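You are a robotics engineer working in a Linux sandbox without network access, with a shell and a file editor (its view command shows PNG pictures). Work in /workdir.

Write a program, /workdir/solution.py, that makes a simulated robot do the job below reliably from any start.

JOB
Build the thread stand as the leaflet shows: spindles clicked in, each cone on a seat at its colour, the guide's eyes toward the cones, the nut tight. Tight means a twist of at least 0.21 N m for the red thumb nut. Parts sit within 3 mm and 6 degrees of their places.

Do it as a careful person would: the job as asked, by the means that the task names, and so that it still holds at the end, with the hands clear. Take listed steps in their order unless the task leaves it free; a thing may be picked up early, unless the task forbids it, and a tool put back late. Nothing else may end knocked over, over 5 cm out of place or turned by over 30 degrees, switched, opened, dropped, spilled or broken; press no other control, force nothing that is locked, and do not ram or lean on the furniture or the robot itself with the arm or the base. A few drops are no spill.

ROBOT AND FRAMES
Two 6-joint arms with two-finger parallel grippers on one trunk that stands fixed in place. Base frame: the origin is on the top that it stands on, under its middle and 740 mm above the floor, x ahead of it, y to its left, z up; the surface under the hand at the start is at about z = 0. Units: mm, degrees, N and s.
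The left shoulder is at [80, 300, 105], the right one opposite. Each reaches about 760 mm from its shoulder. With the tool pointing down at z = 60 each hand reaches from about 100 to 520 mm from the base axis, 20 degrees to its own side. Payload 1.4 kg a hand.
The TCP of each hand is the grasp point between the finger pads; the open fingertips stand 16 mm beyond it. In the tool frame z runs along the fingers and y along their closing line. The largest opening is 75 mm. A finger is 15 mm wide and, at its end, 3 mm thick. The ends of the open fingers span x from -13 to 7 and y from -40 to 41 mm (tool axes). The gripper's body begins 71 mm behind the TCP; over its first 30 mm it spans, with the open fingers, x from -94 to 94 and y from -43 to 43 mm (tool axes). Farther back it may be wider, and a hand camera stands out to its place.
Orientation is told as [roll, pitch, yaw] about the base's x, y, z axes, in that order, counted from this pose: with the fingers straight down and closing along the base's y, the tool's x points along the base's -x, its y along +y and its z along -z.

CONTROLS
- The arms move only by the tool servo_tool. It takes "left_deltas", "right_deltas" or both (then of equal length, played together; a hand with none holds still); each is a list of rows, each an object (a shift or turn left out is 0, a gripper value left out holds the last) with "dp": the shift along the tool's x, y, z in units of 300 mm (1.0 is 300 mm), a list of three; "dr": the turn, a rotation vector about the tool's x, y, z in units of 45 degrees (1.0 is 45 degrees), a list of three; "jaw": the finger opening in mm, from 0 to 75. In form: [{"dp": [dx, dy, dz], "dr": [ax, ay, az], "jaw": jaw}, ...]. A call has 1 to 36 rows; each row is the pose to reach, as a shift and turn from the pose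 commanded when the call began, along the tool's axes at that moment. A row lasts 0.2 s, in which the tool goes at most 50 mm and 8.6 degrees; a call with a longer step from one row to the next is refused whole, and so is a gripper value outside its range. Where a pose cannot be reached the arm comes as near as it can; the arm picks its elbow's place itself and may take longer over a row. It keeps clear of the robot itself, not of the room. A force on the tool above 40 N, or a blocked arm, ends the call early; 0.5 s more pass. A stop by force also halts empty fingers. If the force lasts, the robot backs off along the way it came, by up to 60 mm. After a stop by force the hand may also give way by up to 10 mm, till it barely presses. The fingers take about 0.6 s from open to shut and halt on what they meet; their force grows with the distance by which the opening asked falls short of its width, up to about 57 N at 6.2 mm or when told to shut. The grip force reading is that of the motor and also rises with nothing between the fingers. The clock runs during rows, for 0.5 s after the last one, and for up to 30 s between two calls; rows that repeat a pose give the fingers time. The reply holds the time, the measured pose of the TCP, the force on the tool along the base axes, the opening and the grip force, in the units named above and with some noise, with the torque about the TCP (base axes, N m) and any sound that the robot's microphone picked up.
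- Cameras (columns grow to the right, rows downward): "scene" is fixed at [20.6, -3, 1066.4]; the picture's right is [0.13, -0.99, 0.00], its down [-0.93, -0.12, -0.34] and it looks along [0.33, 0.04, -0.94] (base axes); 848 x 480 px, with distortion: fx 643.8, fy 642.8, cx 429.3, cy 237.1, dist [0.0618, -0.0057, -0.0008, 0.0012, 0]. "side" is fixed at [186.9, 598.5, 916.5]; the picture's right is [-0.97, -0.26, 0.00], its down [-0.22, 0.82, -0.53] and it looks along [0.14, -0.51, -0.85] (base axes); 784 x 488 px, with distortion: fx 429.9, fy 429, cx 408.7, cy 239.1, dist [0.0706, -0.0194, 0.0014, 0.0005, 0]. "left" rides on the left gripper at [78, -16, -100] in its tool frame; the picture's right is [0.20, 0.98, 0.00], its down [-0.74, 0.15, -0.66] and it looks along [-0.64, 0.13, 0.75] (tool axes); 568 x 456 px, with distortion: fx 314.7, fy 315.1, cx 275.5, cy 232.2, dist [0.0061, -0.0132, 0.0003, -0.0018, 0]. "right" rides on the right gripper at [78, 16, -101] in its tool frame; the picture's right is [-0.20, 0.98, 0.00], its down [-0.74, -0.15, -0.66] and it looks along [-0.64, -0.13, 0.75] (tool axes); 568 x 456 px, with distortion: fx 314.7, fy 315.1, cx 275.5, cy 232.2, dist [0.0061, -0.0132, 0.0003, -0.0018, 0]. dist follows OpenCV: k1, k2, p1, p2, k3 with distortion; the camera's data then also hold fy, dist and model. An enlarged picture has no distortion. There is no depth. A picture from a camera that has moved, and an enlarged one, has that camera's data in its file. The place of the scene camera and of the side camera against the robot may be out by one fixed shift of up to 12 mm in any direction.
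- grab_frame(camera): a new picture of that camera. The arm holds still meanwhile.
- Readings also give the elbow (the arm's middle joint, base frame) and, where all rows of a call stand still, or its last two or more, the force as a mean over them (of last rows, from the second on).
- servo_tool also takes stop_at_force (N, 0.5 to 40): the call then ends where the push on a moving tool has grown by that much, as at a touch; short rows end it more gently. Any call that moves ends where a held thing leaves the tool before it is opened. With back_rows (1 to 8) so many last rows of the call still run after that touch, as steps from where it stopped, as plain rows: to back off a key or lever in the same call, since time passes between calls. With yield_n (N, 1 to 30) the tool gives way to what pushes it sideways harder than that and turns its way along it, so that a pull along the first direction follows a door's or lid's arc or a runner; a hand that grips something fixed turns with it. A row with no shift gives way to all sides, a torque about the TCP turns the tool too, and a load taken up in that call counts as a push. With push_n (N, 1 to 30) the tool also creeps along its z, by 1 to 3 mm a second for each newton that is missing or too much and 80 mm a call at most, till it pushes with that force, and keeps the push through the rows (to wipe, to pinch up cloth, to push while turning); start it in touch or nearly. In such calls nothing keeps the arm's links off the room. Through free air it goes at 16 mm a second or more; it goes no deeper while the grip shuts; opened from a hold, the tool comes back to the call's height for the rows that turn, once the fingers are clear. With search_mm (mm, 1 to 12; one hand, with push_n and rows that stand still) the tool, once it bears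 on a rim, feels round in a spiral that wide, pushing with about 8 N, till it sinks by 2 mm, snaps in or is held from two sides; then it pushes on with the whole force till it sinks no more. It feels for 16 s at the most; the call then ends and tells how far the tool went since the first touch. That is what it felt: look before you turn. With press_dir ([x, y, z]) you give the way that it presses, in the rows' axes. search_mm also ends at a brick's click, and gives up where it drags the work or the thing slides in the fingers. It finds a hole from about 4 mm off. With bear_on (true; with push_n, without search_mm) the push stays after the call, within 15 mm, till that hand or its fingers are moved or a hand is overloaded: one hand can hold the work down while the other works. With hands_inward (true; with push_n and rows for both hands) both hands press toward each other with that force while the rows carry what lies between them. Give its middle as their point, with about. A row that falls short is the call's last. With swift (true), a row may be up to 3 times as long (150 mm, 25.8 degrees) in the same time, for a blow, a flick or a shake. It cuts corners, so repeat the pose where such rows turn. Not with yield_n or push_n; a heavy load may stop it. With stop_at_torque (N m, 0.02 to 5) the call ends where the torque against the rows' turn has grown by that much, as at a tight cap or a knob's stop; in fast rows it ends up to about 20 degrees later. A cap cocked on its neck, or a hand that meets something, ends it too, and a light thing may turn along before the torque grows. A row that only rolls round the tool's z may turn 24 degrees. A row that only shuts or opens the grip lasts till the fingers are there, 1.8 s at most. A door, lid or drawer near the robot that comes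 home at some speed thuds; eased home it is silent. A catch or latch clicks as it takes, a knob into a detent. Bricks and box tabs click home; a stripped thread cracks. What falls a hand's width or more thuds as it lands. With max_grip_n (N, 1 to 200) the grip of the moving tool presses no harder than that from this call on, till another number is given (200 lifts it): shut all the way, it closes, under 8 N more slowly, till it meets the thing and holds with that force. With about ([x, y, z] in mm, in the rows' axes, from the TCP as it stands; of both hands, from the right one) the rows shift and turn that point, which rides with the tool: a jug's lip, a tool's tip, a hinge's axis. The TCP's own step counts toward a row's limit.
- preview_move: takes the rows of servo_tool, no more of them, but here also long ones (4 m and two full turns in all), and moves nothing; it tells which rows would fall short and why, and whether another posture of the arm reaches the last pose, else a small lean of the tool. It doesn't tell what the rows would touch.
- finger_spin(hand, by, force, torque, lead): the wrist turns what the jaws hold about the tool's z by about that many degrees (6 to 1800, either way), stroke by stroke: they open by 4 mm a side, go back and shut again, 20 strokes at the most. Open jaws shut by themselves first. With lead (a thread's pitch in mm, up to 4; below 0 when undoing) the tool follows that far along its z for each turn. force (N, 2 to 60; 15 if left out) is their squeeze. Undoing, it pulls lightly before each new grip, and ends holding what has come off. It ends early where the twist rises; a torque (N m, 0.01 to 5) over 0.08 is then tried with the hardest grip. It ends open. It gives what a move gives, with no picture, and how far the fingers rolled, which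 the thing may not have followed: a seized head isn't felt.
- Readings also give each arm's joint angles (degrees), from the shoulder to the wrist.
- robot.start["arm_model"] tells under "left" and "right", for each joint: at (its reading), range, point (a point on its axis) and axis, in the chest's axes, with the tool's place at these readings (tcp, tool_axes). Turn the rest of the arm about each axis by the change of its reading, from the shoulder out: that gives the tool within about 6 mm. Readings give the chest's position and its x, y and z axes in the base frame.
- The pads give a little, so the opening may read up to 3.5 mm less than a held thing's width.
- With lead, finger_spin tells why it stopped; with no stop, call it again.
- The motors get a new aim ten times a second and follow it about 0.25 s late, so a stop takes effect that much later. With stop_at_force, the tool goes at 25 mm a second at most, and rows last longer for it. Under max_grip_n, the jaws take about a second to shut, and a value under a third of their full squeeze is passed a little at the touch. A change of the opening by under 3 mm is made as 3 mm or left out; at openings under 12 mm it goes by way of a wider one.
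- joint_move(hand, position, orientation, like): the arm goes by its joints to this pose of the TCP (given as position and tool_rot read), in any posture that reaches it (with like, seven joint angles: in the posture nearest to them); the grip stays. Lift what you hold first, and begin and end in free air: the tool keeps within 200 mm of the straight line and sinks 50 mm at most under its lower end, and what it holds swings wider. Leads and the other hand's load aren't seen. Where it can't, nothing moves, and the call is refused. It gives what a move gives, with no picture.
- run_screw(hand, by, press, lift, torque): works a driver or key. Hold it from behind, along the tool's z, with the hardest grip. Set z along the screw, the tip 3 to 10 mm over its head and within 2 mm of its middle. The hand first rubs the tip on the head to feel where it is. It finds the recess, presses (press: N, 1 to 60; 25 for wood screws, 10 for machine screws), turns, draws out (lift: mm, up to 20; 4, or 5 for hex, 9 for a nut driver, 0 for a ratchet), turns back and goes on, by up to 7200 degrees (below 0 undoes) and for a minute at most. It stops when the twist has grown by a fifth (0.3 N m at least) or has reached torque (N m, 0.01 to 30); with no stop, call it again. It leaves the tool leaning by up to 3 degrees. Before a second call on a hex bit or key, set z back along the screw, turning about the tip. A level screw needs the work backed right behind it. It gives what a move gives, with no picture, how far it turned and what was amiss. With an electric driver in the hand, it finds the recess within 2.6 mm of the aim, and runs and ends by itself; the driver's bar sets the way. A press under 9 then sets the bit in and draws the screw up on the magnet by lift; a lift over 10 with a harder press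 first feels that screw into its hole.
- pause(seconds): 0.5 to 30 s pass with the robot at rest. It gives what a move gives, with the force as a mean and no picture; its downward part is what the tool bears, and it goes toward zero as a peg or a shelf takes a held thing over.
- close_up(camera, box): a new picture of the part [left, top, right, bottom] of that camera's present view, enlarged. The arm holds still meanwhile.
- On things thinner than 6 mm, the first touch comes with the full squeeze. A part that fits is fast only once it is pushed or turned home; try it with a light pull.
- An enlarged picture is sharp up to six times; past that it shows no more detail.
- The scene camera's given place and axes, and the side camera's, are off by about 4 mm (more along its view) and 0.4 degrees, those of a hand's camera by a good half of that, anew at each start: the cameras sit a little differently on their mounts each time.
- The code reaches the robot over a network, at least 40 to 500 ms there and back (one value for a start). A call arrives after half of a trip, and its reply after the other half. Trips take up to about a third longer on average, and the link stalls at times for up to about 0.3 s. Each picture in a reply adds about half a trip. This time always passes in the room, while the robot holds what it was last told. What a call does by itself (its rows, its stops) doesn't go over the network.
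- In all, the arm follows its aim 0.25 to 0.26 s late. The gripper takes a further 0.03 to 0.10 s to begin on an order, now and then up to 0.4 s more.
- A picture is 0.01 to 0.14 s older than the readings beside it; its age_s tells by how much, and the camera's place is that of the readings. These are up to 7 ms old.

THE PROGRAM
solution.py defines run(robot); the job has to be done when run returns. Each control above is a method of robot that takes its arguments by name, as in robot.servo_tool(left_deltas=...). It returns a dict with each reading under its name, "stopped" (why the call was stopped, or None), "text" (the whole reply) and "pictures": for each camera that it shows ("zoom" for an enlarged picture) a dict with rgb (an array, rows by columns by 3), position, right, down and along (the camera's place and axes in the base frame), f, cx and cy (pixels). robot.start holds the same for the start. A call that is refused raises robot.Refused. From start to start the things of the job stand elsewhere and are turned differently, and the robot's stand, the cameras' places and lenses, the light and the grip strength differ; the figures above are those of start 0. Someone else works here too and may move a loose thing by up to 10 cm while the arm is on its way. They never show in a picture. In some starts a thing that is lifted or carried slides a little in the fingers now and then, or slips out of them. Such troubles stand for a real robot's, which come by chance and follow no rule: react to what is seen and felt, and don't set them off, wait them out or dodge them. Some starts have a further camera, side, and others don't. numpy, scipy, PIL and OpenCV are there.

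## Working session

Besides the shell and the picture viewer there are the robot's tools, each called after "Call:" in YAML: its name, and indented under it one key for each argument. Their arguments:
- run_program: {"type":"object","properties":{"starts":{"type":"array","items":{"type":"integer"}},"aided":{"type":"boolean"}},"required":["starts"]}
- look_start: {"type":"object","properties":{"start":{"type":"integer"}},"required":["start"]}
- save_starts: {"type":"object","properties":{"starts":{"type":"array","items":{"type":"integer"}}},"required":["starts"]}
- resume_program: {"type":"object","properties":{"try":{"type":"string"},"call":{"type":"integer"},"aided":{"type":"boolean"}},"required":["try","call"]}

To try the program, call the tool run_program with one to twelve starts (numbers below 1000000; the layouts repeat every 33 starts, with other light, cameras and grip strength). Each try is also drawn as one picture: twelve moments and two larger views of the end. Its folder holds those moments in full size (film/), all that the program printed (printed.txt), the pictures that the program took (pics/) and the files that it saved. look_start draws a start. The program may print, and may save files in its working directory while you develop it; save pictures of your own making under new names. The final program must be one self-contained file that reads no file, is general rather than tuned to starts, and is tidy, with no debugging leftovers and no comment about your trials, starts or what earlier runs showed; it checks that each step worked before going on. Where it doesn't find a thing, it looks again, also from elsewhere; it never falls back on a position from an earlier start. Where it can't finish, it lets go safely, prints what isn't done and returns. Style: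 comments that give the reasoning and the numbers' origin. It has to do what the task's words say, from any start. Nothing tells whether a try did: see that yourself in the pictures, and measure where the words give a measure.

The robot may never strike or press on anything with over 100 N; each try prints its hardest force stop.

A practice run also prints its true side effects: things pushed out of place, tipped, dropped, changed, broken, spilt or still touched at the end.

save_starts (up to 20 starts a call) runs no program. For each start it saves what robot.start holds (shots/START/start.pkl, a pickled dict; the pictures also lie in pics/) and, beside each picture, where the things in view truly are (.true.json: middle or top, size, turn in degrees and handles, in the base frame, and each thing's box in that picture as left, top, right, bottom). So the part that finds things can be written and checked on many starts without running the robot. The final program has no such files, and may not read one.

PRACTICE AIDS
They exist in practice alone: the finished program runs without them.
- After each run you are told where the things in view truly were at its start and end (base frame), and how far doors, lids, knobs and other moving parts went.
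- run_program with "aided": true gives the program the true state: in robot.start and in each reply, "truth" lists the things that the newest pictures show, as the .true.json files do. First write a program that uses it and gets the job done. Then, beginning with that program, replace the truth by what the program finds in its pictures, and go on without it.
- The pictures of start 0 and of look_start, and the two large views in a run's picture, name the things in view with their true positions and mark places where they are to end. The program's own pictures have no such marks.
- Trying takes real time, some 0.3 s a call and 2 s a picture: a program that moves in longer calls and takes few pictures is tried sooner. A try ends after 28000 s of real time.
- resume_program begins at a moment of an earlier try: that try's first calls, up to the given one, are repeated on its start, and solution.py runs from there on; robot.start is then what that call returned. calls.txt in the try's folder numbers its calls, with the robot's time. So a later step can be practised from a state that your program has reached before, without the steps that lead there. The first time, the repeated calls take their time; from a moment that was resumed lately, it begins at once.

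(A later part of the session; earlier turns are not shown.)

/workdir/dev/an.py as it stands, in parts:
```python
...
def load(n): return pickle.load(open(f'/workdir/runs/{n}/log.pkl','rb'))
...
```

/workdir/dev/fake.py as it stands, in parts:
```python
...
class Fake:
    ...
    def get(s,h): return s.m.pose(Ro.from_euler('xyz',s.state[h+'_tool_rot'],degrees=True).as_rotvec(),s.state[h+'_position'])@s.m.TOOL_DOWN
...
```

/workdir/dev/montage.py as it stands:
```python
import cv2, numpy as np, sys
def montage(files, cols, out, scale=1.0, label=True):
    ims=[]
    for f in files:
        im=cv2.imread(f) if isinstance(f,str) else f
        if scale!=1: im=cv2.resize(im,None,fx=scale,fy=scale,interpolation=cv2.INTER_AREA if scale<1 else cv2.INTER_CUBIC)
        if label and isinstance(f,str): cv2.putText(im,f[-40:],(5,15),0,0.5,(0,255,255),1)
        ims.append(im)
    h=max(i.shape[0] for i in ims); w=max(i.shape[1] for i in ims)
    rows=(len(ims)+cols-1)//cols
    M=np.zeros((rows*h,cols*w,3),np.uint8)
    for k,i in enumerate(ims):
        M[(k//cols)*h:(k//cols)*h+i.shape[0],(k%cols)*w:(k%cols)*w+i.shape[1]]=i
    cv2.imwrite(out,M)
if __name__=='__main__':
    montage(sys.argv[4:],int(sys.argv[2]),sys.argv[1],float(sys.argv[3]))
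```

```bash
cd /workdir; cat src/20_shapes.py src/30_vision.py
```

```text
# ----------------------------------------------------------------------------------------------
# Shapes. An edge sample is a row of 12: point, tangent, outward direction, and the colour that
# the inner side has more of (zero where that depends on the background).
# ----------------------------------------------------------------------------------------------
ANY = (0, 0, 0)
BRIGHT = (1 / 3, 1 / 3, 1 / 3)
DARK = (-1 / 3, -1 / 3, -1 / 3)
RED = (0.6, -0.6, 0)


def line(a, b, outward, colour=ANY, step=3.0):
    a, b = np.array(a, float), np.array(b, float)
    n = max(3, int(np.linalg.norm(b - a) / step))
    points = a + (b - a) * ((np.arange(n) + 1) / (n + 1))[:, None]
    return np.hstack([points, np.tile(np.r_[unit(b - a), outward, colour], (n, 1))])


def ring(radius, z, colour=ANY, middle=(0, 0)):
    n = int(16 + 1.5 * radius)
    a = (np.arange(n) + 0.5) * 2 * np.pi / n
    out = np.c_[np.cos(a), np.sin(a), np.zeros(n)]
    return np.c_[out * radius + (*middle, z), np.cross(UP, out), out, np.tile(colour, (n, 1))]


def rectangle(hx, hy, z, colour=ANY, middle=(0, 0), step=3.0):
    corners = np.array([(-hx, -hy, 0), (hx, -hy, 0), (hx, hy, 0), (-hx, hy, 0)]) + (*middle, z)
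    sides = [(0, -1, 0), (1, 0, 0), (0, 1, 0), (-1, 0, 0)]
    return np.vstack([line(corners[i], corners[(i + 1) % 4], sides[i], colour, step)
                      for i in range(4)])


def uprights(hx, hy, z0, z1, middle=(0, 0), step=3.0):
    return np.vstack([line((middle[0] + i * hx, middle[1] + j * hy, z0),
                           (middle[0] + i * hx, middle[1] + j * hy, z1), (i, j, 0), ANY, step)
                      for i in (-1, 1) for j in (-1, 1)])


class Shape:
    """Solids, creases, and flanks: cones round z, whose outline depends on where the eye is."""

    def __init__(self, solids, creases=(), flanks=()):
        self.solids = solids
        self.creases = np.vstack([np.zeros((0, 12)), *creases])
        self.flanks = flanks
        self.corners = np.vstack([solid.corners for solid in solids])
        self.low, self.high = self.corners.min(0), self.corners.max(0)

    def edges(self, eye):
        rows = [self.creases]
        for r0, z0, r1, z1, colour in self.flanks:
            grazing = (r0 + (r1 - r0) * (eye[2] - z0) / (z1 - z0)) / max(np.hypot(*eye[:2]), 1e-6)
            if abs(grazing) < 0.9:
                for side in (-1, 1):
                    a = np.arctan2(eye[1], eye[0]) + side * np.arccos(grazing)
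                    out = np.array([np.cos(a), np.sin(a), 0])
                    rows.append(line(out * r0 + UP * z0, out * r1 + UP * z1, out, colour,
                                     min(3.0, abs(z1 - z0) / 8)))
        rows = np.vstack(rows)
        return rows[~self.hides(rows[:, :3], eye, -0.15)]

    def hides(self, points, eye, grow):
        hidden = np.zeros(len(points), bool)
        rays = unit(points - eye)
        for solid in self.solids:
            # Only rays that pass its bounding sphere need the full test.
            offset = solid.middle - eye
            near = ~hidden & (offset @ offset - (rays @ offset) ** 2 < (solid.radius + 3) ** 2)
            hidden[near] = solid.hides(points[near], eye, grow)
        return hidden

    def gap(self, points):
        return np.min([solid.gap(points) for solid in self.solids], 0)

    def skin(self):
        """Points on the surface, closer together on small solids."""
        return np.vstack([solid.skin(np.clip(solid.radius / 5, 6, 30)) for solid in self.solids])


class Assembly(Shape):
    """Shapes that are fast on each other, each with its pose."""

    def __init__(self, members):
        super().__init__([Solid(apply(T, solid.corners)) for shape, T in members for solid in shape.solids])
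        self.members = members

    def edges(self, eye):
        rows = []
        for shape, T in self.members:
            own = shape.edges(apply(inv(T), eye))
            rows.append(np.hstack([apply(T, own[:, :3]), own[:, 3:6] @ T[:3, :3].T, own[:, 6:9] @ T[:3, :3].T, own[:, 9:]]))
        rows = np.vstack(rows)
        return rows[~self.hides(rows[:, :3], eye, -0.15)]


class Thing:
    """A shape at a pose. With a covariance, a fit may move it."""

    def __init__(self, name, shape, T, cov=None):
        self.name, self.shape, self.T, self.cov = name, shape, T, cov
        self.home = T  # where it was picked up
        self.site = None  # where it sits in the stand, once it is fitted

    def at(self, T, cov=None):
        return Thing(self.name, self.shape, T, cov)

    def middle(self):
        return apply(self.T, (self.shape.low + self.shape.high) / 2)

    def size(self):
        return np.linalg.norm(self.shape.high - self.shape.low)


# The parts' sizes were measured in enlarged pictures. Each frame has its origin in the middle of
# the part's underside and z up as the part stands in the finished stand.
PLATE_TOP = 18.0
HOLES = [(72.0 * k, -22.0) for k in range(-2, 3)]
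SOCKET, SOCKET_TOP = (0.0, 40.0), 40.0


def base_shape():
    z = PLATE_TOP
    creases = [line((-182, 60, z), (182, 60, z), (0, 1, 0), BRIGHT, 6),
               line((-182, -60, z), (-182, 60, z), (-1, 0, 0), BRIGHT, 6),
               line((182, -60, z), (182, 60, z), (1, 0, 0), BRIGHT, 6),
               rectangle(7.5, 7.5, SOCKET_TOP, DARK, SOCKET),
               rectangle(16, 16, SOCKET_TOP, ANY, SOCKET, 5)]
    for x, y in HOLES:
        creases += [ring(5.2, z, DARK, (x, y)),
                    line((x - 16, -52, z), (x + 16, -52, z), (0, 1, 0), DARK, 4),
                    line((x - 16, -59, z), (x - 16, -52, z), (-1, 0, 0), DARK),
                    line((x + 16, -59, z), (x + 16, -52, z), (1, 0, 0), DARK)]
    creases += [line((x - 20, -60, z), (x + 20, -60, z), (0, -1, 0), BRIGHT, 6)
                for x in (-108, -36, 36, 108)]
    return Shape([box((-182, 182), (-60, 60), (0, z)), box((-16, 16), (24, 56), (z, SOCKET_TOP))],
                 creases)


def mast_shape():
    tenon = [(4.6, SHOULDER), (4.6, 174.8), (3.35, 176)]
    solids = [box((-7, 7), (-7, 7), (0, SHOULDER)),
              Solid([(i * half, j * half, z) for half, z in tenon for i in (-1, 1) for j in (-1, 1)]),
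              drum((3, 176), (3, 191.5), (1.9, MAST_TOP))]
    creases = [uprights(7, 7, 0, SHOULDER, step=5), rectangle(7, 7, 0, step=1.5),
               rectangle(7, 7, SHOULDER, step=1.5), uprights(4.6, 4.6, SHOULDER, 174.8, step=2),
               *(rectangle(half, half, z, step=2) for half, z in tenon[1:]), ring(1.9, MAST_TOP)]
    return Shape(solids, creases, [(3, 177, 3, 191, ANY)])


def bar_shape():
    solids = [box((-155, 155), (-10, 10), (0, 11.6))]
    creases = [rectangle(155, 9.9, 0.2, step=5), rectangle(155, 9.9, 11.6, step=5),
               uprights(155, 9.9, 0, 12), rectangle(5.05, 5.05, 11.6, step=1.5)]
    for x, _ in HOLES:
        solids.append(box((x - 5, x + 5), (-35, -25), (7, 8)))
        creases += [ring(5.4, 8.5, BRIGHT, (x, -30)),
                    *(line((x + 0.55 * side, -11, 8.5), (x + 0.55 * side, -24, 8.5), (side, 0, 0), BRIGHT)
                      for side in (-1, 1))]
    return Shape(solids, creases)


def leaflet_shape():
    """A card of 420 x 300 mm that leans back by 30 degrees, with its prop behind it."""
    foot, top = np.array([0, 0, 6]), np.array([0, 150, 266])
    ends = np.array([(-210, 0, 0), (210, 0, 0)])
    solid = Solid([end + corner for end in ends for corner in ((0, 0, 0), foot, top, (0, 165, 0))])
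    return Shape([solid], [line(*(ends + foot), (0, -1, -2), BRIGHT, 8), line(*(ends + top), top, ANY, 8),
                           *(line(end + foot, end + top, unit(end), ANY, 8) for end in ends)])


SHOULDER, MAST_TOP = 165.0, 193.0
BASE, MAST, BAR = base_shape(), mast_shape(), bar_shape()
PIN = 11.5
SPINDLE = Shape([drum((5, 1.2), (5, 93.5), (2.5, 96)), drum((8.9, PIN), (8.9, 14), (8.4, 14.6))],
                [ring(5, 1.2), ring(8.9, PIN), ring(8.4, 14.6), ring(5, 93.5), ring(2.5, 96)],
                [(4.95, 16, 4.95, 92, ANY), (4.95, 2, 4.95, 11, ANY)])
SEAT = Shape([drum((27, 0), (27, 4)), drum((13, 4), (11.75, 28), (8.5, 34))],
             [ring(27, 0), ring(27, 4), ring(8.5, 34), ring(5.5, 34, DARK)], [(13, 6, 11.75, 28, ANY)])
CONE = Shape([drum((25.4, 0), (25, 6)), drum((24.4, 6), (19, 88)), drum((12.5, 88), (11.5, 100))],
             [ring(25.4, 0), ring(24.4, 6), ring(19, 88), ring(12.5, 88), ring(11.5, 100), ring(8.9, 100, DARK)],
             [(24.3, 8, 19.15, 86, ANY), (12.4, 89, 11.6, 99, ANY)])
NUT = Shape([drum((9, 0), (9, 4)), drum((15.15, 4), (15.15, 16))],
            [ring(9, 0, RED), ring(15.15, 4, RED), ring(15.15, 16), ring(3.35, 16)], [(9, 0, 9, 4, RED)])
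RACK = Shape([box((-130, 130), (-21, 21), (0, 20.5))],
             [rectangle(130, 21, 20.5, step=6), rectangle(130, 21, 0, step=6)])
REST = Shape([box((-115, 115), (-20, 20), (0, 14))], [rectangle(115, 20, 0, step=6)])
LEAFLET = leaflet_shape()


def finger_solids(side, opening):
    """Three slices of a finger; each row is z, its outer edges along x, and its thickness."""
    rows = [(15, -7, 6.5, 3), (-12, -32, 8, 9), (-38, -64, 9, 21), (-50, -100, 10, 30), (-72, -100, 10, 35)]
    cuts = [[(x, side * (opening / 2 + y), z) for x in xs for y in (0, thickness)]
            for z, *xs, thickness in rows]
    return [Solid(cuts[0] + cuts[1]), Solid(cuts[1] + cuts[2]), Solid(cuts[2] + cuts[3] + cuts[4])]


@functools.lru_cache(None)
def hand_shape(opening):
    """The gripper in the tool frame, as the other hand's camera shows it."""
    motor = Solid(drum((29, -88), (29, -200)).corners - (44, 0, 0))
    return Shape([*finger_solids(-1, opening), *finger_solids(1, opening), motor,
                  box((-100, 10), (-45, 45), (-90, -71)), box((-95, -70), (-30, 30), (-110, -90))])


# The camera's case and its bracket, in the camera's frame, then the arm's links in their frames.
CAMERA_CASE = Shape([box((-22, 22), (-13, 13), (-26, -1))])
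BRACKET = Shape([box((-20, 76), (-22, 22), (-126, -110))])
LINKS = [Shape([drum((55, 0), (55, 150))]), Shape([box((-40, 40), (-48, 48), (-40, 300))]),
         Shape([box((-40, 275), (-40, 40), (-35, 95))]), Shape([box((-38, 38), (-45, 45), (-105, 35))])]
# The robot keeps a hand out of these boxes round the arm's upper link, its column and its foot, as
# preview_move tells.
KEEP_OUT = [Shape([box((-41, 41), (-27, 27), (-35, 290))]), Shape([box((-55, 55), (-34, 34), (0, 142))]),
            Shape([box((-36, 36), (-104, 104), (0, 70))])]


# ----------------------------------------------------------------------------------------------
# Vision: shapes are laid over the pictures and moved till their edges meet the pictures' edges.
# ----------------------------------------------------------------------------------------------
def camera_pose(picture):
    axes = np.stack([picture["right"], picture["down"], picture["along"]], 1)
    return pose(Rotation.from_matrix(axes).as_rotvec(), picture["position"])


class Lens:
    def __init__(self, picture):
        self.focal = np.array([picture["f"], picture.get("fy", picture["f"])])
        # cx and cy count from the picture's corner, array indices from the first pixel's middle.
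        self.centre = np.array([picture["cx"], picture["cy"]]) - 0.5
        self.dist = picture.get("dist", np.zeros(5))
        self.size = np.array(picture["rgb"].shape[1::-1])

    def project(self, local):
        depth = np.maximum(local[..., 2], 1e-3)
        x, y = np.clip(local[..., 0] / depth, -3, 3), np.clip(local[..., 1] / depth, -3, 3)
        k1, k2, p1, p2 = self.dist[:4]
        r2 = np.minimum(x * x + y * y, 2.5)
        gain = 1 + k1 * r2 + k2 * r2 * r2
        return np.stack([x * gain + 2 * p1 * x * y + p2 * (r2 + 2 * x * x),
                         y * gain + p1 * (r2 + 2 * y * y) + 2 * p2 * x * y], -1) * self.focal + self.centre

    def holds(self, pixels, border=3):
        return ((pixels > border) & (pixels < self.size - 1 - border)).all(-1)


class View:
    """A picture, its camera (a Thing without shape), and the things that may block the sight."""

    def __init__(self, picture, camera, blockers=()):
        self.lens, self.camera, self.blockers = Lens(picture), camera, list(blockers)
        self.image = cv2.GaussianBlur(picture["rgb"].astype(np.float32), (0, 0), 0.7)
        self.maps = {}

    def project(self, points):
        T = self.camera.T
        return self.lens.project((points - T[:3, 3]) @ T[:3, :3])

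    def scale(self, point):
        """Pixels to the mm at this point."""
        T = self.camera.T
        return self.lens.focal[0] / max((point - T[:3, 3]) @ T[:3, 2], 30)

    def sample(self, pixels, image=None):
        pixels = pixels.astype(np.float32)
        return cv2.remap(self.image if image is None else image, pixels[..., 0], pixels[..., 1],
                         cv2.INTER_LINEAR, borderMode=cv2.BORDER_REPLICATE)

    def sees(self, points, others=()):
        seen = self.lens.holds(self.project(points)) & (apply(inv(self.camera.T), points)[:, 2] > 0)
        seen[seen] = ~hidden(points[seen], self.camera.T[:3, 3], [*self.blockers, *others])
        return seen

    def outline(self, thing, others=(), whole=False):
        """The thing's visible edge samples: points, pixels, outward normals and inner colours."""
        rows = thing.shape.edges(apply(inv(thing.T), self.camera.T[:3, 3]))
        if not whole:
            rows = rows[self.sees(apply(thing.T, rows[:, :3]), [o for o in others if o is not thing])]
        points = apply(thing.T, rows[:, :3])
        pixels = self.project(points)
        along, outward = (self.project(apply(thing.T, rows[:, :3] + 0.2 * rows[:, k:k + 3])) - pixels
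                          for k in (3, 6))
        normals = unit(along)[:, ::-1] * (-1, 1)
        breadth = (normals * outward).sum(1) / (0.2 * self.scale(thing.middle()))
        # A face that is seen edge-on does not show its colour.
        keep = whole | (np.abs(breadth) > 0.18) | ~rows[:, 9:].any(1)
        return points[keep], pixels[keep], (normals * np.sign(breadth + 1e-9)[:, None])[keep], rows[keep, 9:]

    def find_edges(self, pixels, normals, colours, reach):
        """For each sample, how many pixels outward its edge lies; NaN where there is none."""
        steps = np.arange(-reach - 1, reach + 1.01, 0.5)
        rays = pixels[:, None] + normals[:, None] * steps[:, None]
        sideways = (normals[:, ::-1] * (-1, 1))[:, None]
        profile = sum(self.sample(rays + sideways * k) for k in (-1.5, 0, 1.5)) / 3
        fall = profile[:, :-2] - profile[:, 2:]
        strength = np.where(colours.any(1)[:, None], np.einsum("nsc,nc->ns", fall, colours),
                            np.linalg.norm(fall, axis=2) / 3 ** 0.5)
        before, here, after = strength[:, :-2], strength[:, 1:-1], strength[:, 2:]
        steps = steps[2:-2]
        # 2.5 grey levels to the pixel stand clear of the cameras' grain.
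        merit = ((here >= after) & (here > before) & (here > 2.5)) * np.sqrt(np.abs(here))
        merit = merit * np.exp(-(steps / reach) ** 2)
        pick = np.arange(len(pixels)), merit.argmax(1)
        bend = np.minimum(before[pick] - 2 * here[pick] + after[pick], -1e-6)
        offset = steps[pick[1]] + 0.25 * (before[pick] - after[pick]) / bend
        return np.where(merit[pick] > 0, offset, np.nan)

    def edge_maps(self, slack):
        """For eight directions: is there such an edge within slack pixels (0 to 1)?"""
        if slack not in self.maps:
            smooth = cv2.GaussianBlur(self.image, (0, 0), 1.0)
            gx, gy = (cv2.Sobel(smooth, cv2.CV_32F, i, 1 - i) / 8 for i in (1, 0))
            total = np.sqrt((gx * gx + gy * gy).mean(2)) + 1e-6
            disc = cv2.getStructuringElement(cv2.MORPH_ELLIPSE, (2 * slack + 1,) * 2)
            maps = []
            for a in np.arange(8) * np.pi / 8:
                across = np.sqrt(((gx * float(np.cos(a)) + gy * float(np.sin(a))) ** 2).mean(2))
                found = (across / total) ** 8 * across ** 2 / (across ** 2 + 2.5 ** 2)
                maps.append(cv2.GaussianBlur(cv2.dilate(found, disc), (0, 0), 0.5 + slack / 2))
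            self.maps[slack] = np.array(maps, np.float16)
        return self.maps[slack]


def hidden(points, eye, things):
    """Which points lie behind one of the things, with 1.5 mm to spare round their outlines."""
    result = np.zeros(len(points), bool)
    rays = unit(eye - points)
    for thing in things:
        offset = thing.middle() - eye
        near = np.flatnonzero(~result & (offset @ offset - (rays @ offset) ** 2 < (thing.size() / 2 + 3) ** 2))
        if len(near):
            # The rays start a little off the points, so that a thing does not hide what stands on it.
            back = inv(thing.T)
            result[near] = (thing.shape.hides(apply(back, points[near] + 6 * rays[near]), apply(back, eye), 1.5)
                            | (thing.shape.gap(apply(back, points[near] + 2 * rays[near])) < -0.5))
    return result


def sweep(views, thing, turns, reach, step, others=(), axes=np.eye(3)[:2]):
    """Moves a thing to the best of many poses: each of the turns (poses in the thing's frame),
    shifted by up to reach along the axes. Returns the share of its outline that found edges."""
    ticks = np.arange(-(reach // step), reach // step + 1) * step
    shifts = np.array(list(itertools.product(ticks, repeat=len(axes)))) @ np.asarray(axes)
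    best = (-1.0, thing.T)
    for T in [thing.T @ change for change in turns]:
        total, count = np.zeros(len(shifts)), 0
        for view in views:
            points, _, normals, _ = view.outline(thing.at(T), [o for o in others if o is not thing])
            keep = slice(None, None, len(points) // 120 + 1)
            points, normals = points[keep], normals[keep]
            if len(points) < 10:
                continue
            maps = view.edge_maps(int(np.ceil(0.5 * step * view.scale(points.mean(0)))))
            bins = np.round(np.arctan2(normals[:, 1], normals[:, 0]) / np.pi * 8).astype(int) % 8
            pixels = view.project(points + shifts[:, None])
            u, v = np.moveaxis(np.clip(pixels + 0.5, 0, view.lens.size - 1).astype(int), -1, 0)
            total += np.where(view.lens.holds(pixels), maps[bins, v, u], 0.25).sum(1, float)
            count += len(points)
        # Where the edges leave a choice, as along a bar, the smaller shift wins.
        scores = total / max(count, 1) - 0.02 * (shifts ** 2).sum(1) / reach ** 2
        if scores.max() > best[0]:
            best = (scores.max(), shift(shifts[scores.argmax()]) @ T)
    thing.T = best[1]
    return best[0]


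def across_sight(view, point):
    """Two directions square to the line of sight."""
    ray = unit(point - view.camera.T[:3, 3])
    first = unit(np.cross(view.camera.T[:3, 1], ray))
    return np.array([first, np.cross(ray, first)])


def align(views, things, point, reach, others):
    """Finds each thing in each picture by itself, then shifts things and cameras to agree."""
    free = [t for t in (*things, *(view.camera for view in views)) if t.cov is not None]
    H, g = block_diag(*(inv(t.cov[3:, 3:]) for t in free)), np.zeros(3 * len(free))
    for view, thing in itertools.product(views, things):
        trial, across = thing.at(thing.T), across_sight(view, point)
        rest = [t for t in (*things, *others) if t is not thing]
        if len(view.outline(thing, rest)[0]) > 25 and sweep([view], trial, KEYED, reach, 0.7, rest, across) > 0.4:
            J = np.hstack([across * ((t is thing) - (t is view.camera)) for t in free])
            H += J.T @ J / 0.5 ** 2
            g += J.T @ across @ (trial.T - thing.T)[:3, 3] / 0.5 ** 2
    for t, step in zip(free, np.linalg.solve(H, g).reshape(-1, 3)):
        t.T = shift(step) @ t.T


def fit(views, things, reach=2.5, others=(), priors=None):
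    """Moves the things and cameras that have a covariance till the edges agree.

    reach is how far off (mm) they may be at first. priors gives the poses that the covariances
    refer to, where these differ from the present ones. Each thing gets its support (the share of
    its visible samples that lie on an edge) and seen (their number); all get a posterior."""
    free = [t for t in dict.fromkeys([*things, *(v.camera for v in views)]) if t.cov is not None]
    slot = {t: slice(6 * i, 6 * i + 6) for i, t in enumerate(free)}
    prior = {t: (priors or {}).get(t, t.T) for t in free}
    size = 6 * len(free) + len(views)
    bloom = np.zeros(len(views))  # a camera's blur widens bright things by a part of a pixel
    for share in (1, 0.7, 0.45, 0.3, 0.15, 0):
        matches = []
        for k, view in enumerate(views):
            for thing in things:
                points, pixels, normals, colours = view.outline(thing, [*things, *others])
                if len(points):
                    scale = view.scale(points.mean(0))
                    span = max(share * reach * scale, 1.5 + 0.15 * scale)
                    offsets = view.find_edges(pixels, normals, colours, span)
                    matches.append((k, thing, apply(inv(thing.T), points), normals,
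                                    (pixels * normals).sum(1) + offsets, colours.sum(1), span, scale))
        for _ in range(3):
            H, g = np.zeros((size, size)), np.zeros(size)
            H[6 * len(free):, 6 * len(free):] = np.eye(len(views)) / 0.3 ** 2
            g[6 * len(free):] = bloom / 0.3 ** 2
            for t in free:
                H[slot[t], slot[t]] = inv(t.cov)
                g[slot[t]] = inv(t.cov) @ twist_between(prior[t], t.T)
            tally = {thing: np.zeros(2) for thing in things}
            for k, thing, local, normals, goal, polarity, span, scale in matches:
                view, points = views[k], apply(thing.T, local)
                miss = (view.project(points) * normals).sum(1) + bloom[k] * polarity - goal
                miss, found = np.nan_to_num(miss), np.isfinite(miss)
                tally[thing] += (found & (np.abs(miss) < 0.8 + 0.15 * scale)).sum(), len(miss)
                eye, axes = view.camera.T[:3, 3], view.camera.T[:3, :3]
                seen = (points - eye) @ axes
                pull = np.c_[normals, -(normals * seen[:, :2]).sum(1) / seen[:, 2]] @ axes.T
                pull *= view.lens.focal[0] / seen[:, 2:]
                J = np.zeros((len(points), size))
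                J[:, 6 * len(free) + k] = polarity
                for t, sign in ((thing, 1), (view.camera, -1)):
                    if t in slot:
                        J[:, slot[t]] = sign * np.c_[np.cross(points - t.T[:3, 3], pull), pull]
                # Neighbouring samples err alike, so each counts for less than its 0.2 px scatter.
                weight = found / (1 + (miss / (0.3 * span)) ** 2) ** 2 / (0.6 + 0.15 * scale) ** 2
                H += J.T @ (J * weight[:, None])
                g += J.T @ (miss * weight)
            step = -np.linalg.solve(H, g)
            for t in free:
                t.T = nudged(t.T, step[slot[t]])
            bloom += step[6 * len(free):]
    for thing in things:
        thing.seen = int(tally[thing][0])
        thing.support = tally[thing][0] / max(tally[thing][1], 1)
    for t in free:
        t.posterior = inv(H)[slot[t], slot[t]]
```

```bash
cd /workdir; ls runs/029_start40/pics/*.png | wc -l; python3 - <<'E'
import pickle,glob,os
L=pickle.load(open('/workdir/runs/029_start40/log.pkl','rb'))['log']
print([(e['n'],e['name'],e['args'].get('camera')) for e in L if e.get('n',0)>540 and e['reply']['pictures']])
E
ls runs/029_start40/pics/*.png | tail -45 | xargs -n1 basename | tr '\n' ' '; sed -n 1,80p dev/fake.py
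```

```text
164
[(545, 'close_up', 'left'), (549, 'grab_frame', 'left'), (551, 'grab_frame', 'left'), (553, 'grab_frame', 'left'), (555, 'grab_frame', 'left'), (557, 'grab_frame', 'left'), (561, 'grab_frame', 'right'), (563, 'grab_frame', 'right'), (565, 'grab_frame', 'right'), (567, 'grab_frame', 'right'), (569, 'grab_frame', 'right'), (571, 'grab_frame', 'right'), (574, 'grab_frame', 'left'), (576, 'grab_frame', 'left'), (578, 'grab_frame', 'left'), (580, 'grab_frame', 'left'), (582, 'grab_frame', 'left'), (584, 'grab_frame', 'left'), (586, 'grab_frame', 'left'), (588, 'grab_frame', 'left'), (590, 'grab_frame', 'left'), (592, 'grab_frame', 'left'), (594, 'grab_frame', 'left'), (596, 'grab_frame', 'left'), (598, 'grab_frame', 'left'), (600, 'grab_frame', 'left'), (603, 'grab_frame', 'right'), (605, 'grab_frame', 'right'), (607, 'grab_frame', 'right'), (609, 'grab_frame', 'right'), (611, 'grab_frame', 'right'), (613, 'grab_frame', 'right'), (615, 'grab_frame', 'right'), (617, 'grab_frame', 'right'), (619, 'grab_frame', 'right'), (621, 'grab_frame', 'right'), (623, 'grab_frame', 'right'), (625, 'grab_frame', 'right'), (627, 'grab_frame', 'right')]
568_zoom.png 577_zoom.png 578_zoom.png 585_zoom.png 586_zoom.png 594_zoom.png 600_zoom.png 605_left.png 607_left.png 609_left.png 611_left.png 613_left.png 617_right.png 619_right.png 621_right.png 623_right.png 625_right.png 627_right.png 631_left.png 633_left.png 635_left.png 637_left.png 639_left.png 641_left.png 643_left.png 645_left.png 647_left.png 649_left.png 651_left.png 653_left.png 655_left.png 657_left.png 660_right.png 662_right.png 665_right.png 667_right.png 669_right.png 671_right.png 673_right.png 675_right.png 677_right.png 679_right.png 681_right.png 683_right.png 685_right.png """A kinematic stand-in for the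 robot, to catch slips of the pen before a real run; and a replay of logged runs."""
import sys,pickle,json,glob,os,numpy as np,cv2,importlib.util
from scipy.spatial.transform import Rotation as Ro
def load_module(path='/workdir/solution.py'):
    sp=importlib.util.spec_from_file_location('sol',path); m=importlib.util.module_from_spec(sp); sys.modules['sol']=m; sp.loader.exec_module(m); return m
class Refused(Exception): pass
class End(BaseException): pass
class Replay:
    Refused=Refused
    def __init__(s,run,strict=True):
        s.dir=f'/workdir/runs/{run}'; d=pickle.load(open(s.dir+'/log.pkl','rb')); s.start=d['start']; s.log=d['log']; s.i=0; s.stop=None
        fs=sorted((f for f in glob.glob(s.dir+'/pics/*.png') if '/000_' not in f),key=lambda f:int(os.path.basename(f).split('_')[0])); s.files=dict(zip([e['n'] for e in s.log if e.get('reply',{}).get('pictures')],fs))
    def __getattr__(s,name):
        def f(**k):
            if s.i>=len(s.log): raise End('log over')
            e=s.log[s.i]
            if s.stop and e.get('n',0)>=s.stop: raise End('stop')
            s.i+=1
            if e['name']!=name: raise End(f'diverged at {s.i}: {name} vs {e["name"]}')
            if 'refused' in e: raise Refused(e['refused'])
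            return s.reply(e)
        return f
    def reply(s,e):
        r=dict(e['reply']); r['pictures']={}
        for c,p in e['reply']['pictures'].items():
            r['pictures'][c]=dict(p,rgb=cv2.imread(s.files[e['n']])[...,::-1].copy())
        return r
class Fake:
    Refused=Refused
    def __init__(s,n,m):
        s.start=pickle.load(open(f'/workdir/shots/{n}/start.pkl','rb')); s.m=m; T={}
        for f in glob.glob(f'/workdir/shots/{n}/pics/*.true.json'):
            for t in json.load(open(f))['things']: T[(t['name'],tuple(t['centre']))]=t
        s.start['truth']=list(T.values()); s.state={k:v for k,v in s.start.items() if k not in('pictures',)}; s.state['text']=''; s.state['pictures']={}
    def get(s,h): return s.m.pose(Ro.from_euler('xyz',s.state[h+'_tool_rot'],degrees=True).as_rotvec(),s.state[h+'_position'])@s.m.TOOL_DOWN
    def put(s,h,T):
        q=np.degrees(s.m.solve_joints(s.m.shift(*s.start['arm_model'][h]['point'][0][:2],0),T)); q[[0,4,5]]*=1 if h=='right' else -1
        s.state[h+'_joint angles']=[q[0],q[1],0,q[2],q[3],q[4]+90,q[5]]; s.state[h+'_position']=T[:3,3].tolist(); s.state[h+'_tool_rot']=Ro.from_matrix((T@s.m.TOOL_DOWN)[:3,:3]).as_euler('xyz',degrees=True).tolist()
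    def joint_move(s,hand,position,orientation,**k):
        s.state[hand+'_position']=position; s.state[hand+'_tool_rot']=orientation; s.put(hand,s.get(hand)); return dict(s.state)
    def servo_tool(s,**k):
        for h in('left','right'):
            if h+'_deltas' in k:
                T0=s.get(h); prev=np.eye(4)
                for r in k[h+'_deltas']:
                    T=s.m.pose(np.array(r['dr'])*np.pi/4,np.array(r['dp'])*300); w=s.m.twist_between(prev,T); prev=T
                    if np.linalg.norm(w[3:])>50 or np.degrees(np.linalg.norm(w[:3]))>8.6: raise Refused(f'long row {np.linalg.norm(w[3:])} {np.degrees(np.linalg.norm(w[:3]))}')
                    if 'jaw' in r: s.state[h+'_gripper_width']=r['jaw']
                s.put(h,T0@T); s.state['clock']+=0.2*len(k[h+'_deltas'])+.5
        return dict(s.state)
    def pause(s,**k): return dict(s.state)
    def grab_frame(s,camera): return dict(s.state,pictures={camera:s.start['pictures'][camera]})
    def close_up(s,camera,box): return dict(text='',pictures={'zoom':s.start['pictures'][camera]})
```

```bash
cd /workdir; P=runs/029_start40/pics; python3 dev/montage.py dev/m1.png 3 0.8 runs/029_start40/ov_072.jpg $P/605_left.png $P/607_left.png $P/609_left.png $P/611_left.png $P/613_left.png $P/617_right.png $P/619_right.png $P/621_right.png
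```

```text
(no output)
```

View /workdir/dev/m1.png

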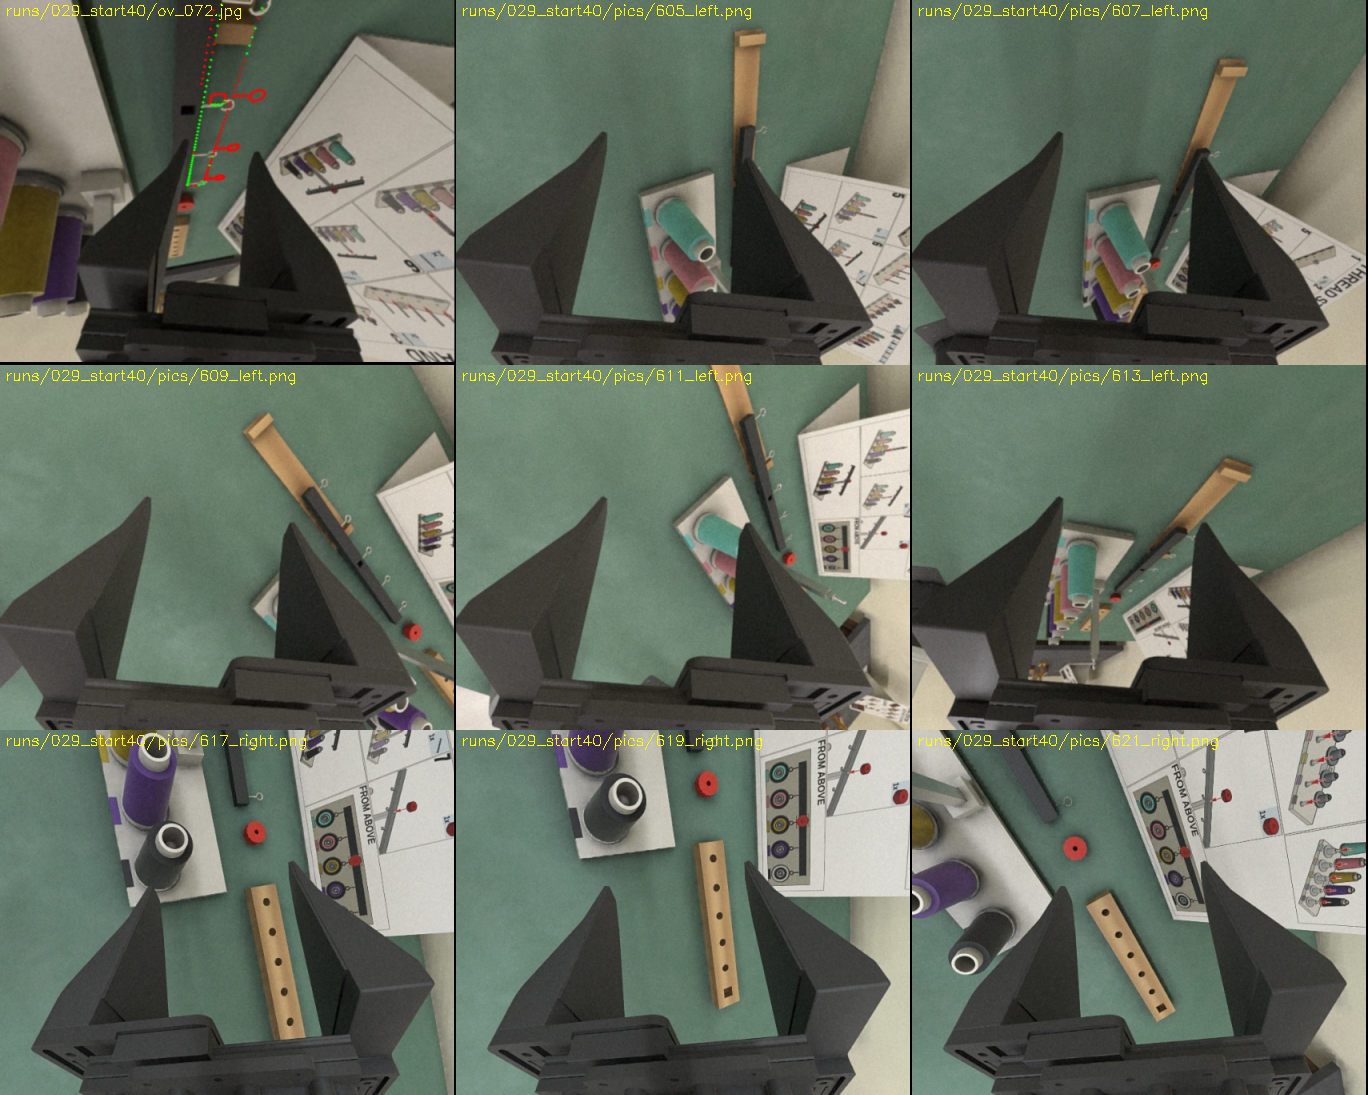

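```bash
cd /workdir; f(){ grep -v -E '^\s|^<run_path|^$' $1; }; echo 41; f runs/029_start41/notes.txt | grep -E "found|REFOUND" | cut -c1-1700;  f runs/029_start41/notes.txt | sed -n '/^\[542\]/,$p' | cut -c1-200 | head -24; f runs/029_start41/notes.txt | grep -B4 -A3 "TROUBLE the seat" | cut -c1-200; echo 49; f runs/029_start49/notes.txt | sed -n '/^\[462\]/,/^\[547\]/p' | grep -v candidate | cut -c1-250; f runs/029_start49/notes.txt | grep -E "found " | cut -c1-1700; echo 40;  f runs/029_start40/notes.txt | grep -B16 -A3 "TROUBLE the spindle" | cut -c1-300
```

```text
41
[92] found 14 <base [ 308.4 -224.1    0. ] lean 0.0 yaw 178.0 sup 1.00/353> <leaflet [ 613.  -209.1   -0.3] lean 0.0 yaw -90.8 sup 0.97/263> <rack [ 487.4 -509.8   -0.1] lean 0.0 yaw 90.3 sup 0.81/390> <mast [ 488.4 -614.9    6.9] lean 0.0 yaw -89.7 sup -1.00/-1> <spindle [ 487.4 -404.9    8.9] lean 0.0 yaw -89.7 sup -1.00/-1> <spindle [ 487.6 -446.9    8.9] lean 0.0 yaw -89.7 sup -1.00/-1> <spindle [ 487.8 -488.9    8.9] lean 0.0 yaw -89.7 sup -1.00/-1> <spindle [ 488.  -530.9    8.9] lean 0.0 yaw -89.7 sup -1.00/-1> <spindle [ 488.2 -572.9    8.9] lean 0.0 yaw -89.7 sup -1.00/-1> <bar [393.6 326.5  -1.1] lean 0.7 yaw -178.3 sup 0.92/1422> <rest [498.4  50.4   0.3] lean 0.0 yaw 90.4 sup 0.90/178> <teal cone [112.7  80.3   0.1] lean 0.0 yaw 7.2 sup 0.79/275> <pink cone [376.4  91.8   0.3] lean 0.0 yaw 10.0 sup 0.88/799> <purple cone [351.7 172.3  -0.4] lean 0.0 yaw -5.6 sup 0.88/686> <yellow cone [286.   12.    0.2] lean 0.0 yaw -9.2 sup 0.89/745> <black cone [196.6  95.   -0.2] lean 0.0 yaw -1.8 sup 0.79/519> <seat [ 276.7 -379.8    0.6] lean 0.0 yaw 0.4 sup 0.89/856> <seat [ 328.8 -479.7    0.6] lean 0.0 yaw 0.1 sup 0.88/674> <seat [ 304.  -603.5    0.2] lean 0.0 yaw 0.1 sup 0.89/542> <seat [ 215.2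 -504.1    0.5] lean 0.0 yaw -0.1 sup 0.93/524> <seat [ 191.9 -410.2    0.5] lean 0.0 yaw 0.0 sup 0.86/530> <nut [ 544.7 -284.6    0.2] lean 0.0 yaw 0.2 sup 0.98/319>
[295] REFOUND <seat [ 395.5 -535.3    0.1] lean 0.0 yaw -0.0 sup 0.87/612> [ 66.72 -55.6   -0.5 ] ov_031.jpg
[572] REFOUND <bar [395.4 328.5  -1.3] lean 0.2 yaw -178.5 sup 0.69/1308> [ 1.83  1.99 -0.22] ov_074.jpg
[542] STATE mast clock 1019
[542] PLAN relay bar 12.58 3.54 ['left'] [270. -30.]
[545] inspect <bar [394.  328.1  -0.4] lean 0.8 yaw -178.4 sup 0.54/162> rot[ 0.08 -0.49 -0.04] mm[0.43 1.62 0.72] ov_073.jpg
[545] TROUBLE the bar is not where it was site)
[572] REFOUND <bar [395.4 328.5  -1.3] lean 0.2 yaw -178.5 sup 0.69/1308> [ 1.83  1.99 -0.22] ov_074.jpg
[572] PLAN relay bar inf inf [] None
[572] TROUBLE no grip takes the bar to its place Traceback (most recent call last):
[572] PLAN relay bar inf inf [] None
[572] TROUBLE no grip takes the bar to its place Traceback (most recent call last):
[572] PLAN relay bar inf inf [] None
[572] TROUBLE no grip takes the bar to its place Traceback (most recent call last):
[572] PLAN relay bar inf inf [] None
[572] TROUBLE no grip takes the bar to its place Traceback (most recent call last):
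[572] PLAN relay bar inf inf [] None
[572] TROUBLE no grip takes the bar to its place Traceback (most recent call last):
[275] measure <seat [ 452.6 -206.8   20. ] lean 0.6 yaw 178.0 sup 0.81/88> <base [ 307.7 -224.2    0. ] lean 0.3 yaw 178.0 sup 0.92/173> rot[-0.22  0.23  0.  ] mm[ 0.15  0.45 -0.18] ov_029.jpg
[275] STATE seat clock 548
[275] PLAN seat 1.77 [('right', 25, 10)]
[277] inspect <seat [ 340.5 -490.4    1.6] lean 0.1 yaw 0.1 sup 0.07/10> rot[ 0.07  0.06 -0.  ] mm[ 11.66 -10.71   0.98] ov_030.jpg
[277] TROUBLE the seat is not where it was  line 2398, in fit_part
[295] candidate <seat [ 395.5 -535.3    0.1] lean 0.0 yaw -0.0 sup 0.87/612> 0.86 0.79
[295] candidate <seat [ 399.2 -535.8   25.2] lean 122.0 yaw -21.1 sup 0.28/156> 0.72 0.30
[295] candidate <seat [ 304.7 -583.6   25.2] lean 122.0 yaw 33.3 sup 0.23/120> 0.61 0.33
49
[462] measure <black cone [355.9  43.   24.7] lean 0.1 yaw 99.7 sup 0.95/225> <base [ 359.3 -102.6   -0.2] lean 0.0 yaw 99.7 sup 1.00/24> rot[0.   0.05 0.  ] mm[-0.76 -0.05 -0.16] ov_061.jpg
[462] STATE black cone clock 868
[462] PLAN relay teal cone inf 0.10 ['left'] [150.  60.]
[466] inspect <teal cone [267.6 406.1   1.4] lean 0.2 yaw 1.3 sup 0.98/234> rot[ 0.24  0.05 -0.  ] mm[-0.12  0.25  1.02] ov_062.jpg
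[468] inspect <teal cone [267.8 405.9   1.4] lean 0.2 yaw 1.3 sup 0.92/218> rot[-0.03  0.01  0.  ] mm[ 0.15 -0.16 -0.01] ov_063.jpg
[469] at grip rot[-0.19 -0.02  0.29] mm[-0.11  0.34 -0.2 ]
[470] shut 40.10 16.2 rot[-0.36  0.32 -0.23] mm[-0.36 -0.05 -1.95]
[471] lifted 40.10 [-1.2  0.  -3. ]
[473] lower [-1.19  2.13  1.34] [1.4 0.1 0.7]
[474] down rot[ 0.5   0.18 -0.14] mm[-1.65  2.31  1.  ] [-0.2 -0.4  5.5]
[477] PLAN teal cone 0.08 [('right', 40, 25)]
[482] inspect <teal cone [148.9  63.4   0.7] lean 0.1 yaw -90.1 sup 0.97/230> rot[0.13 0.02 0.  ] mm[0.44 1.39 0.66] ov_064.jpg
[484] inspect <teal cone [149.2  63.7   0.5] lean 0.2 yaw -90.1 sup 0.98/232> rot[0.   0.07 0.01] mm[ 0.37  0.26 -0.13] ov_065.jpg
[485] at grip rot[-0.04 -0.21 -0.11] mm[ 0.8   0.09 -0.66]
[486] shut 39.00 16.6 rot[ 0.07 -0.13 -0.18] mm[ 1.31  0.13 -0.75]
[487] lifted 39.00 [ 1.2 -0.8 -3.9]
[490] work <teal cone [ 403.  -240.6  115.1] lean 1.0 yaw -140.0 sup 0.90/198> <base [ 359.1 -103.8   -0.3] lean 0.0 yaw 99.8 sup 1.00/31> rot[-0.03  0.29 -0.03] mm[ 0.42  0.49 -0.35] rot[-0.05  0.   -0.01] mm[-0.15 -0.24 -0.19] ov_066.jpg
[492] lined up rot[-0.01 -0.37 -0.02] mm[ 0.9  -0.2   0.12]
[493] enter [-1.68  0.44 -9.54] [2.9 1.7 1.5]
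[494] lower [-2.45 -1.21 45.77] [3.3 0.3 1.7]
[495] lower [-2.65 -0.24 25.72] [ 2.8 -0.2  2. ]
[496] lower [-2.42  0.29  4.48] [0.5 0.  1.2]
[497] lower [-0.84 -0.31 -0.4 ] [1.4 0.8 3.8]
[498] down rot[-0.14  0.28  0.1 ] mm[-0.93 -0.12 -0.51] [ 1.1 -0.6  4.5]
[502] measure <teal cone [ 405.5 -242.1   23.9] lean 0.6 yaw 99.9 sup 0.32/77> <base [ 359.  -104.    -0.1] lean 0.0 yaw 99.9 sup 1.00/24> rot[0.08 0.68 0.  ] mm[ 0.09 -0.05 -1.02] ov_067.jpg
[502] TROUBLE the teal cone is not in its place Traceback (most recent call last):
[524] REFOUND <teal cone [ 403.6 -240.9   24.7] lean 0.0 yaw 97.3 sup 0.78/1415> [-1.86  0.78 -0.2 ] ov_068.jpg
[524] PLAN teal cone 0.60 [('right', 40, 35)]
[526] inspect <teal cone [ 403.3 -240.7   25.2] lean 0.1 yaw 97.3 sup 0.97/228> rot[-0.06  0.01 -0.  ] mm[-0.32  0.26  0.46] ov_069.jpg
[528] inspect <teal cone [ 403.4 -240.6   24.9] lean 0.1 yaw 97.3 sup 0.97/227> rot[-0.02  0.09 -0.  ] mm[ 0.09  0.06 -0.25] ov_070.jpg
[529] at grip rot[-0.12  0.26  0.28] mm[ 0.47  0.28 -1.  ]
[530] shut 39.80 16.8 rot[-0.47  0.17 -0.25] mm[ 0.17  0.41 -3.24]
[531] lifted 39.80 [-4.  -0.4 -2.4]
[533] work <teal cone [ 404.2 -238.8  116.2] lean 1.0 yaw 100.0 sup 0.88/177> <base [ 359.4 -103.7   -0.1] lean 0.0 yaw 99.8 sup 1.00/20> rot[-0.08  0.43 -0.04] mm[0.24 0.29 0.05] rot[0.01 0.   0.02] mm[ 0.11 -0.14  0.02] ov_071.jpg
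[538] lined up rot[-0.2  -0.24 -0.18] mm[-0.89  0.03  0.11]
[539] enter [ -1.76   0.01 -10.88] [0.5 0.1 1. ]
[540] lower [-2.51 -0.74 44.41] [3.2 0.6 1.2]
[541] lower [-2.41 -0.64 24.79] [1.7 0.1 0.6]
[542] lower [-2.59  1.26  2.77] [ 1.  -0.3  1.4]
[543] down rot[0.06 0.93 0.22] mm[-3.03  0.49 -0.28] [2.  0.3 2.6]
[547] measure <teal cone [ 404.7 -242.6   25.2] lean 0.1 yaw 99.8 sup 0.92/219> <base [ 359.1 -104.1   -0. ] lean 0.1 yaw 99.8 sup 1.00/23> rot[-0.03  0.18 -0.  ] mm[-0.67 -0.36  0.07] ov_072.jpg
[91] found 15 <base [ 359.2 -103.6   -0.1] lean 0.0 yaw 99.8 sup 0.99/349> <leaflet [604.  -29.8   0.2] lean 0.0 yaw -94.3 sup 1.00/318> <rack [ 494.9 -399.2   -0.1] lean 0.0 yaw 90.9 sup 0.78/298> <mast [ 495.3 -505.5    6.9] lean 0.0 yaw -89.1 sup -1.00/-1> <spindle [ 492.  -295.5    8.9] lean 0.0 yaw -89.1 sup -1.00/-1> <spindle [ 492.7 -337.5    8.9] lean 0.0 yaw -89.1 sup -1.00/-1> <spindle [ 493.3 -379.5    8.9] lean 0.0 yaw -89.1 sup -1.00/-1> <spindle [ 494.  -421.5    8.9] lean 0.0 yaw -89.1 sup -1.00/-1> <spindle [ 494.7 -463.5    8.9] lean 0.0 yaw -89.1 sup -1.00/-1> <bar [491.8 191.9  13.5] lean 0.8 yaw 92.4 sup 0.88/1198> <rest [491.7 158.9   0. ] lean 0.0 yaw 97.1 sup 0.35/57> <teal cone [267.7 405.9   0.4] lean 0.0 yaw 1.3 sup 0.80/602> <pink cone [311.9 232.3   0.6] lean 0.0 yaw -1.7 sup 0.90/1175> <purple cone [355.6 325.8   0. ] lean 0.0 yaw -6.4 sup 0.91/1205> <yellow cone [168.9 108.6  -0.1] lean 0.0 yaw -0.6 sup 0.89/625> <black cone [163.8 191.8   0.1] lean 0.0 yaw -5.8 sup 0.87/759> <seat [ 388.3 -358.5   -0.1] lean 0.0 yaw -0.1 sup 0.88/629> <seat [ 215.3 -272.     0.1] lean 0.0 yaw -0.0 sup 0.79/312> <seat [ 262.2 -399.5   -0. ] lean 0.0 yaw 0.6 sup 0.70/455> <seat [ 266.4 -519.1    0. ] lean 0.0 yaw -0.0 sup 0.76/458> <seat [ 430.7 -531.6   -0.3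] lean 0.0 yaw -0.1 sup 0.72/367> <nut [ 495.  -146.1    0.1] lean 0.0 yaw -0.0 sup 0.98/315>
40
[230] at grip rot[ 0.03  0.02 -0.28] mm[-0.06 -0.61  1.01]
[231] shut 8.60 51.0 rot[ 0.02  0.01 -0.24] mm[-0.14 -0.61  1.2 ]
[232] lifted 8.60 [-7.5  1.9 -4.4]
[236] work <spindle [340.1 -83.3  29.6] lean 0.7 yaw -45.2 sup 0.87/148> <base [ 362.4 -155.2   -0.2] lean 0.2 yaw -90.4 sup 0.94/671> rot[-0.1   0.06  0.01] mm[ 0.06 -0.06 -0.71] rot[ 0.11  0.11 -0.04] mm[-0.11 -0.35 -0.33] ov_022.jpg
[241] lined up rot[-0.01  0.02 -0.05] mm[-0.39 -0.15 -0.68]
[243] work <spindle [340.6 -83.1  21.3] lean 0.3 yaw -45.5 sup 0.84/132> <base [ 362.4 -155.3   -0.3] lean 0.2 yaw -90.3 sup 0.92/206> rot[ 0.13 -0.27  0.  ] mm[ 0.04  0.04 -0.04] rot[ 0.23 -0.01  0.05] mm[-0.12 -0.52 -0.46] ov_023.jpg
[243] lined up rot[-0.   -0.12 -0.14] mm[-0.21  0.12 -0.7 ]
[244] enter [ 1.79  2.95 -0.95] [1.7 2.5 6.9]
[245] enter [ 1.96  2.57 -0.89] [ 0.6 -0.4  1.1]
[246] enter [ 1.34  2.5  -1.02] [-3.  -1.4  0.3]
[247] enter [ 1.62  1.7  -1.01] [0.2 1.1 4. ]
[248] enter [ 0.87  2.18 -1.16] [2.1 3.5 6.7]
[249] enter [ 1.01  0.52 -1.29] [1.  2.6 4.6]
[250] enter [-0.75  1.37 -1.75] [1.4 0.7 6.4]
[251] enter [ 4.07 -5.22 -1.64] [-4.7  2.8  3.9]
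[252] enter [-23.67  28.97  -0.78] [-1.6 -3.5  4.1]
[254] TROUBLE the spindle does not go in Traceback (most recent call last):
[255] lifted 8.60 [-1.6 -0.5 -2.8]
[255] PLAN spindle 1.10 [('right', 10, 10)]
[259] work <spindle [342.1 -83.6  34.5] lean 0.3 yaw -15.6 sup 0.84/139> <base [ 362.4 -155.1    0.1] lean 0.1 yaw -90.4 sup 0.92/496> rot[-0.08  0.17 -0.02] mm[0.07 0.21 0.75] rot[-0.01  0.09 -0.01] mm[-0.12 -0.29 -0.02] ov_024.jpg
```

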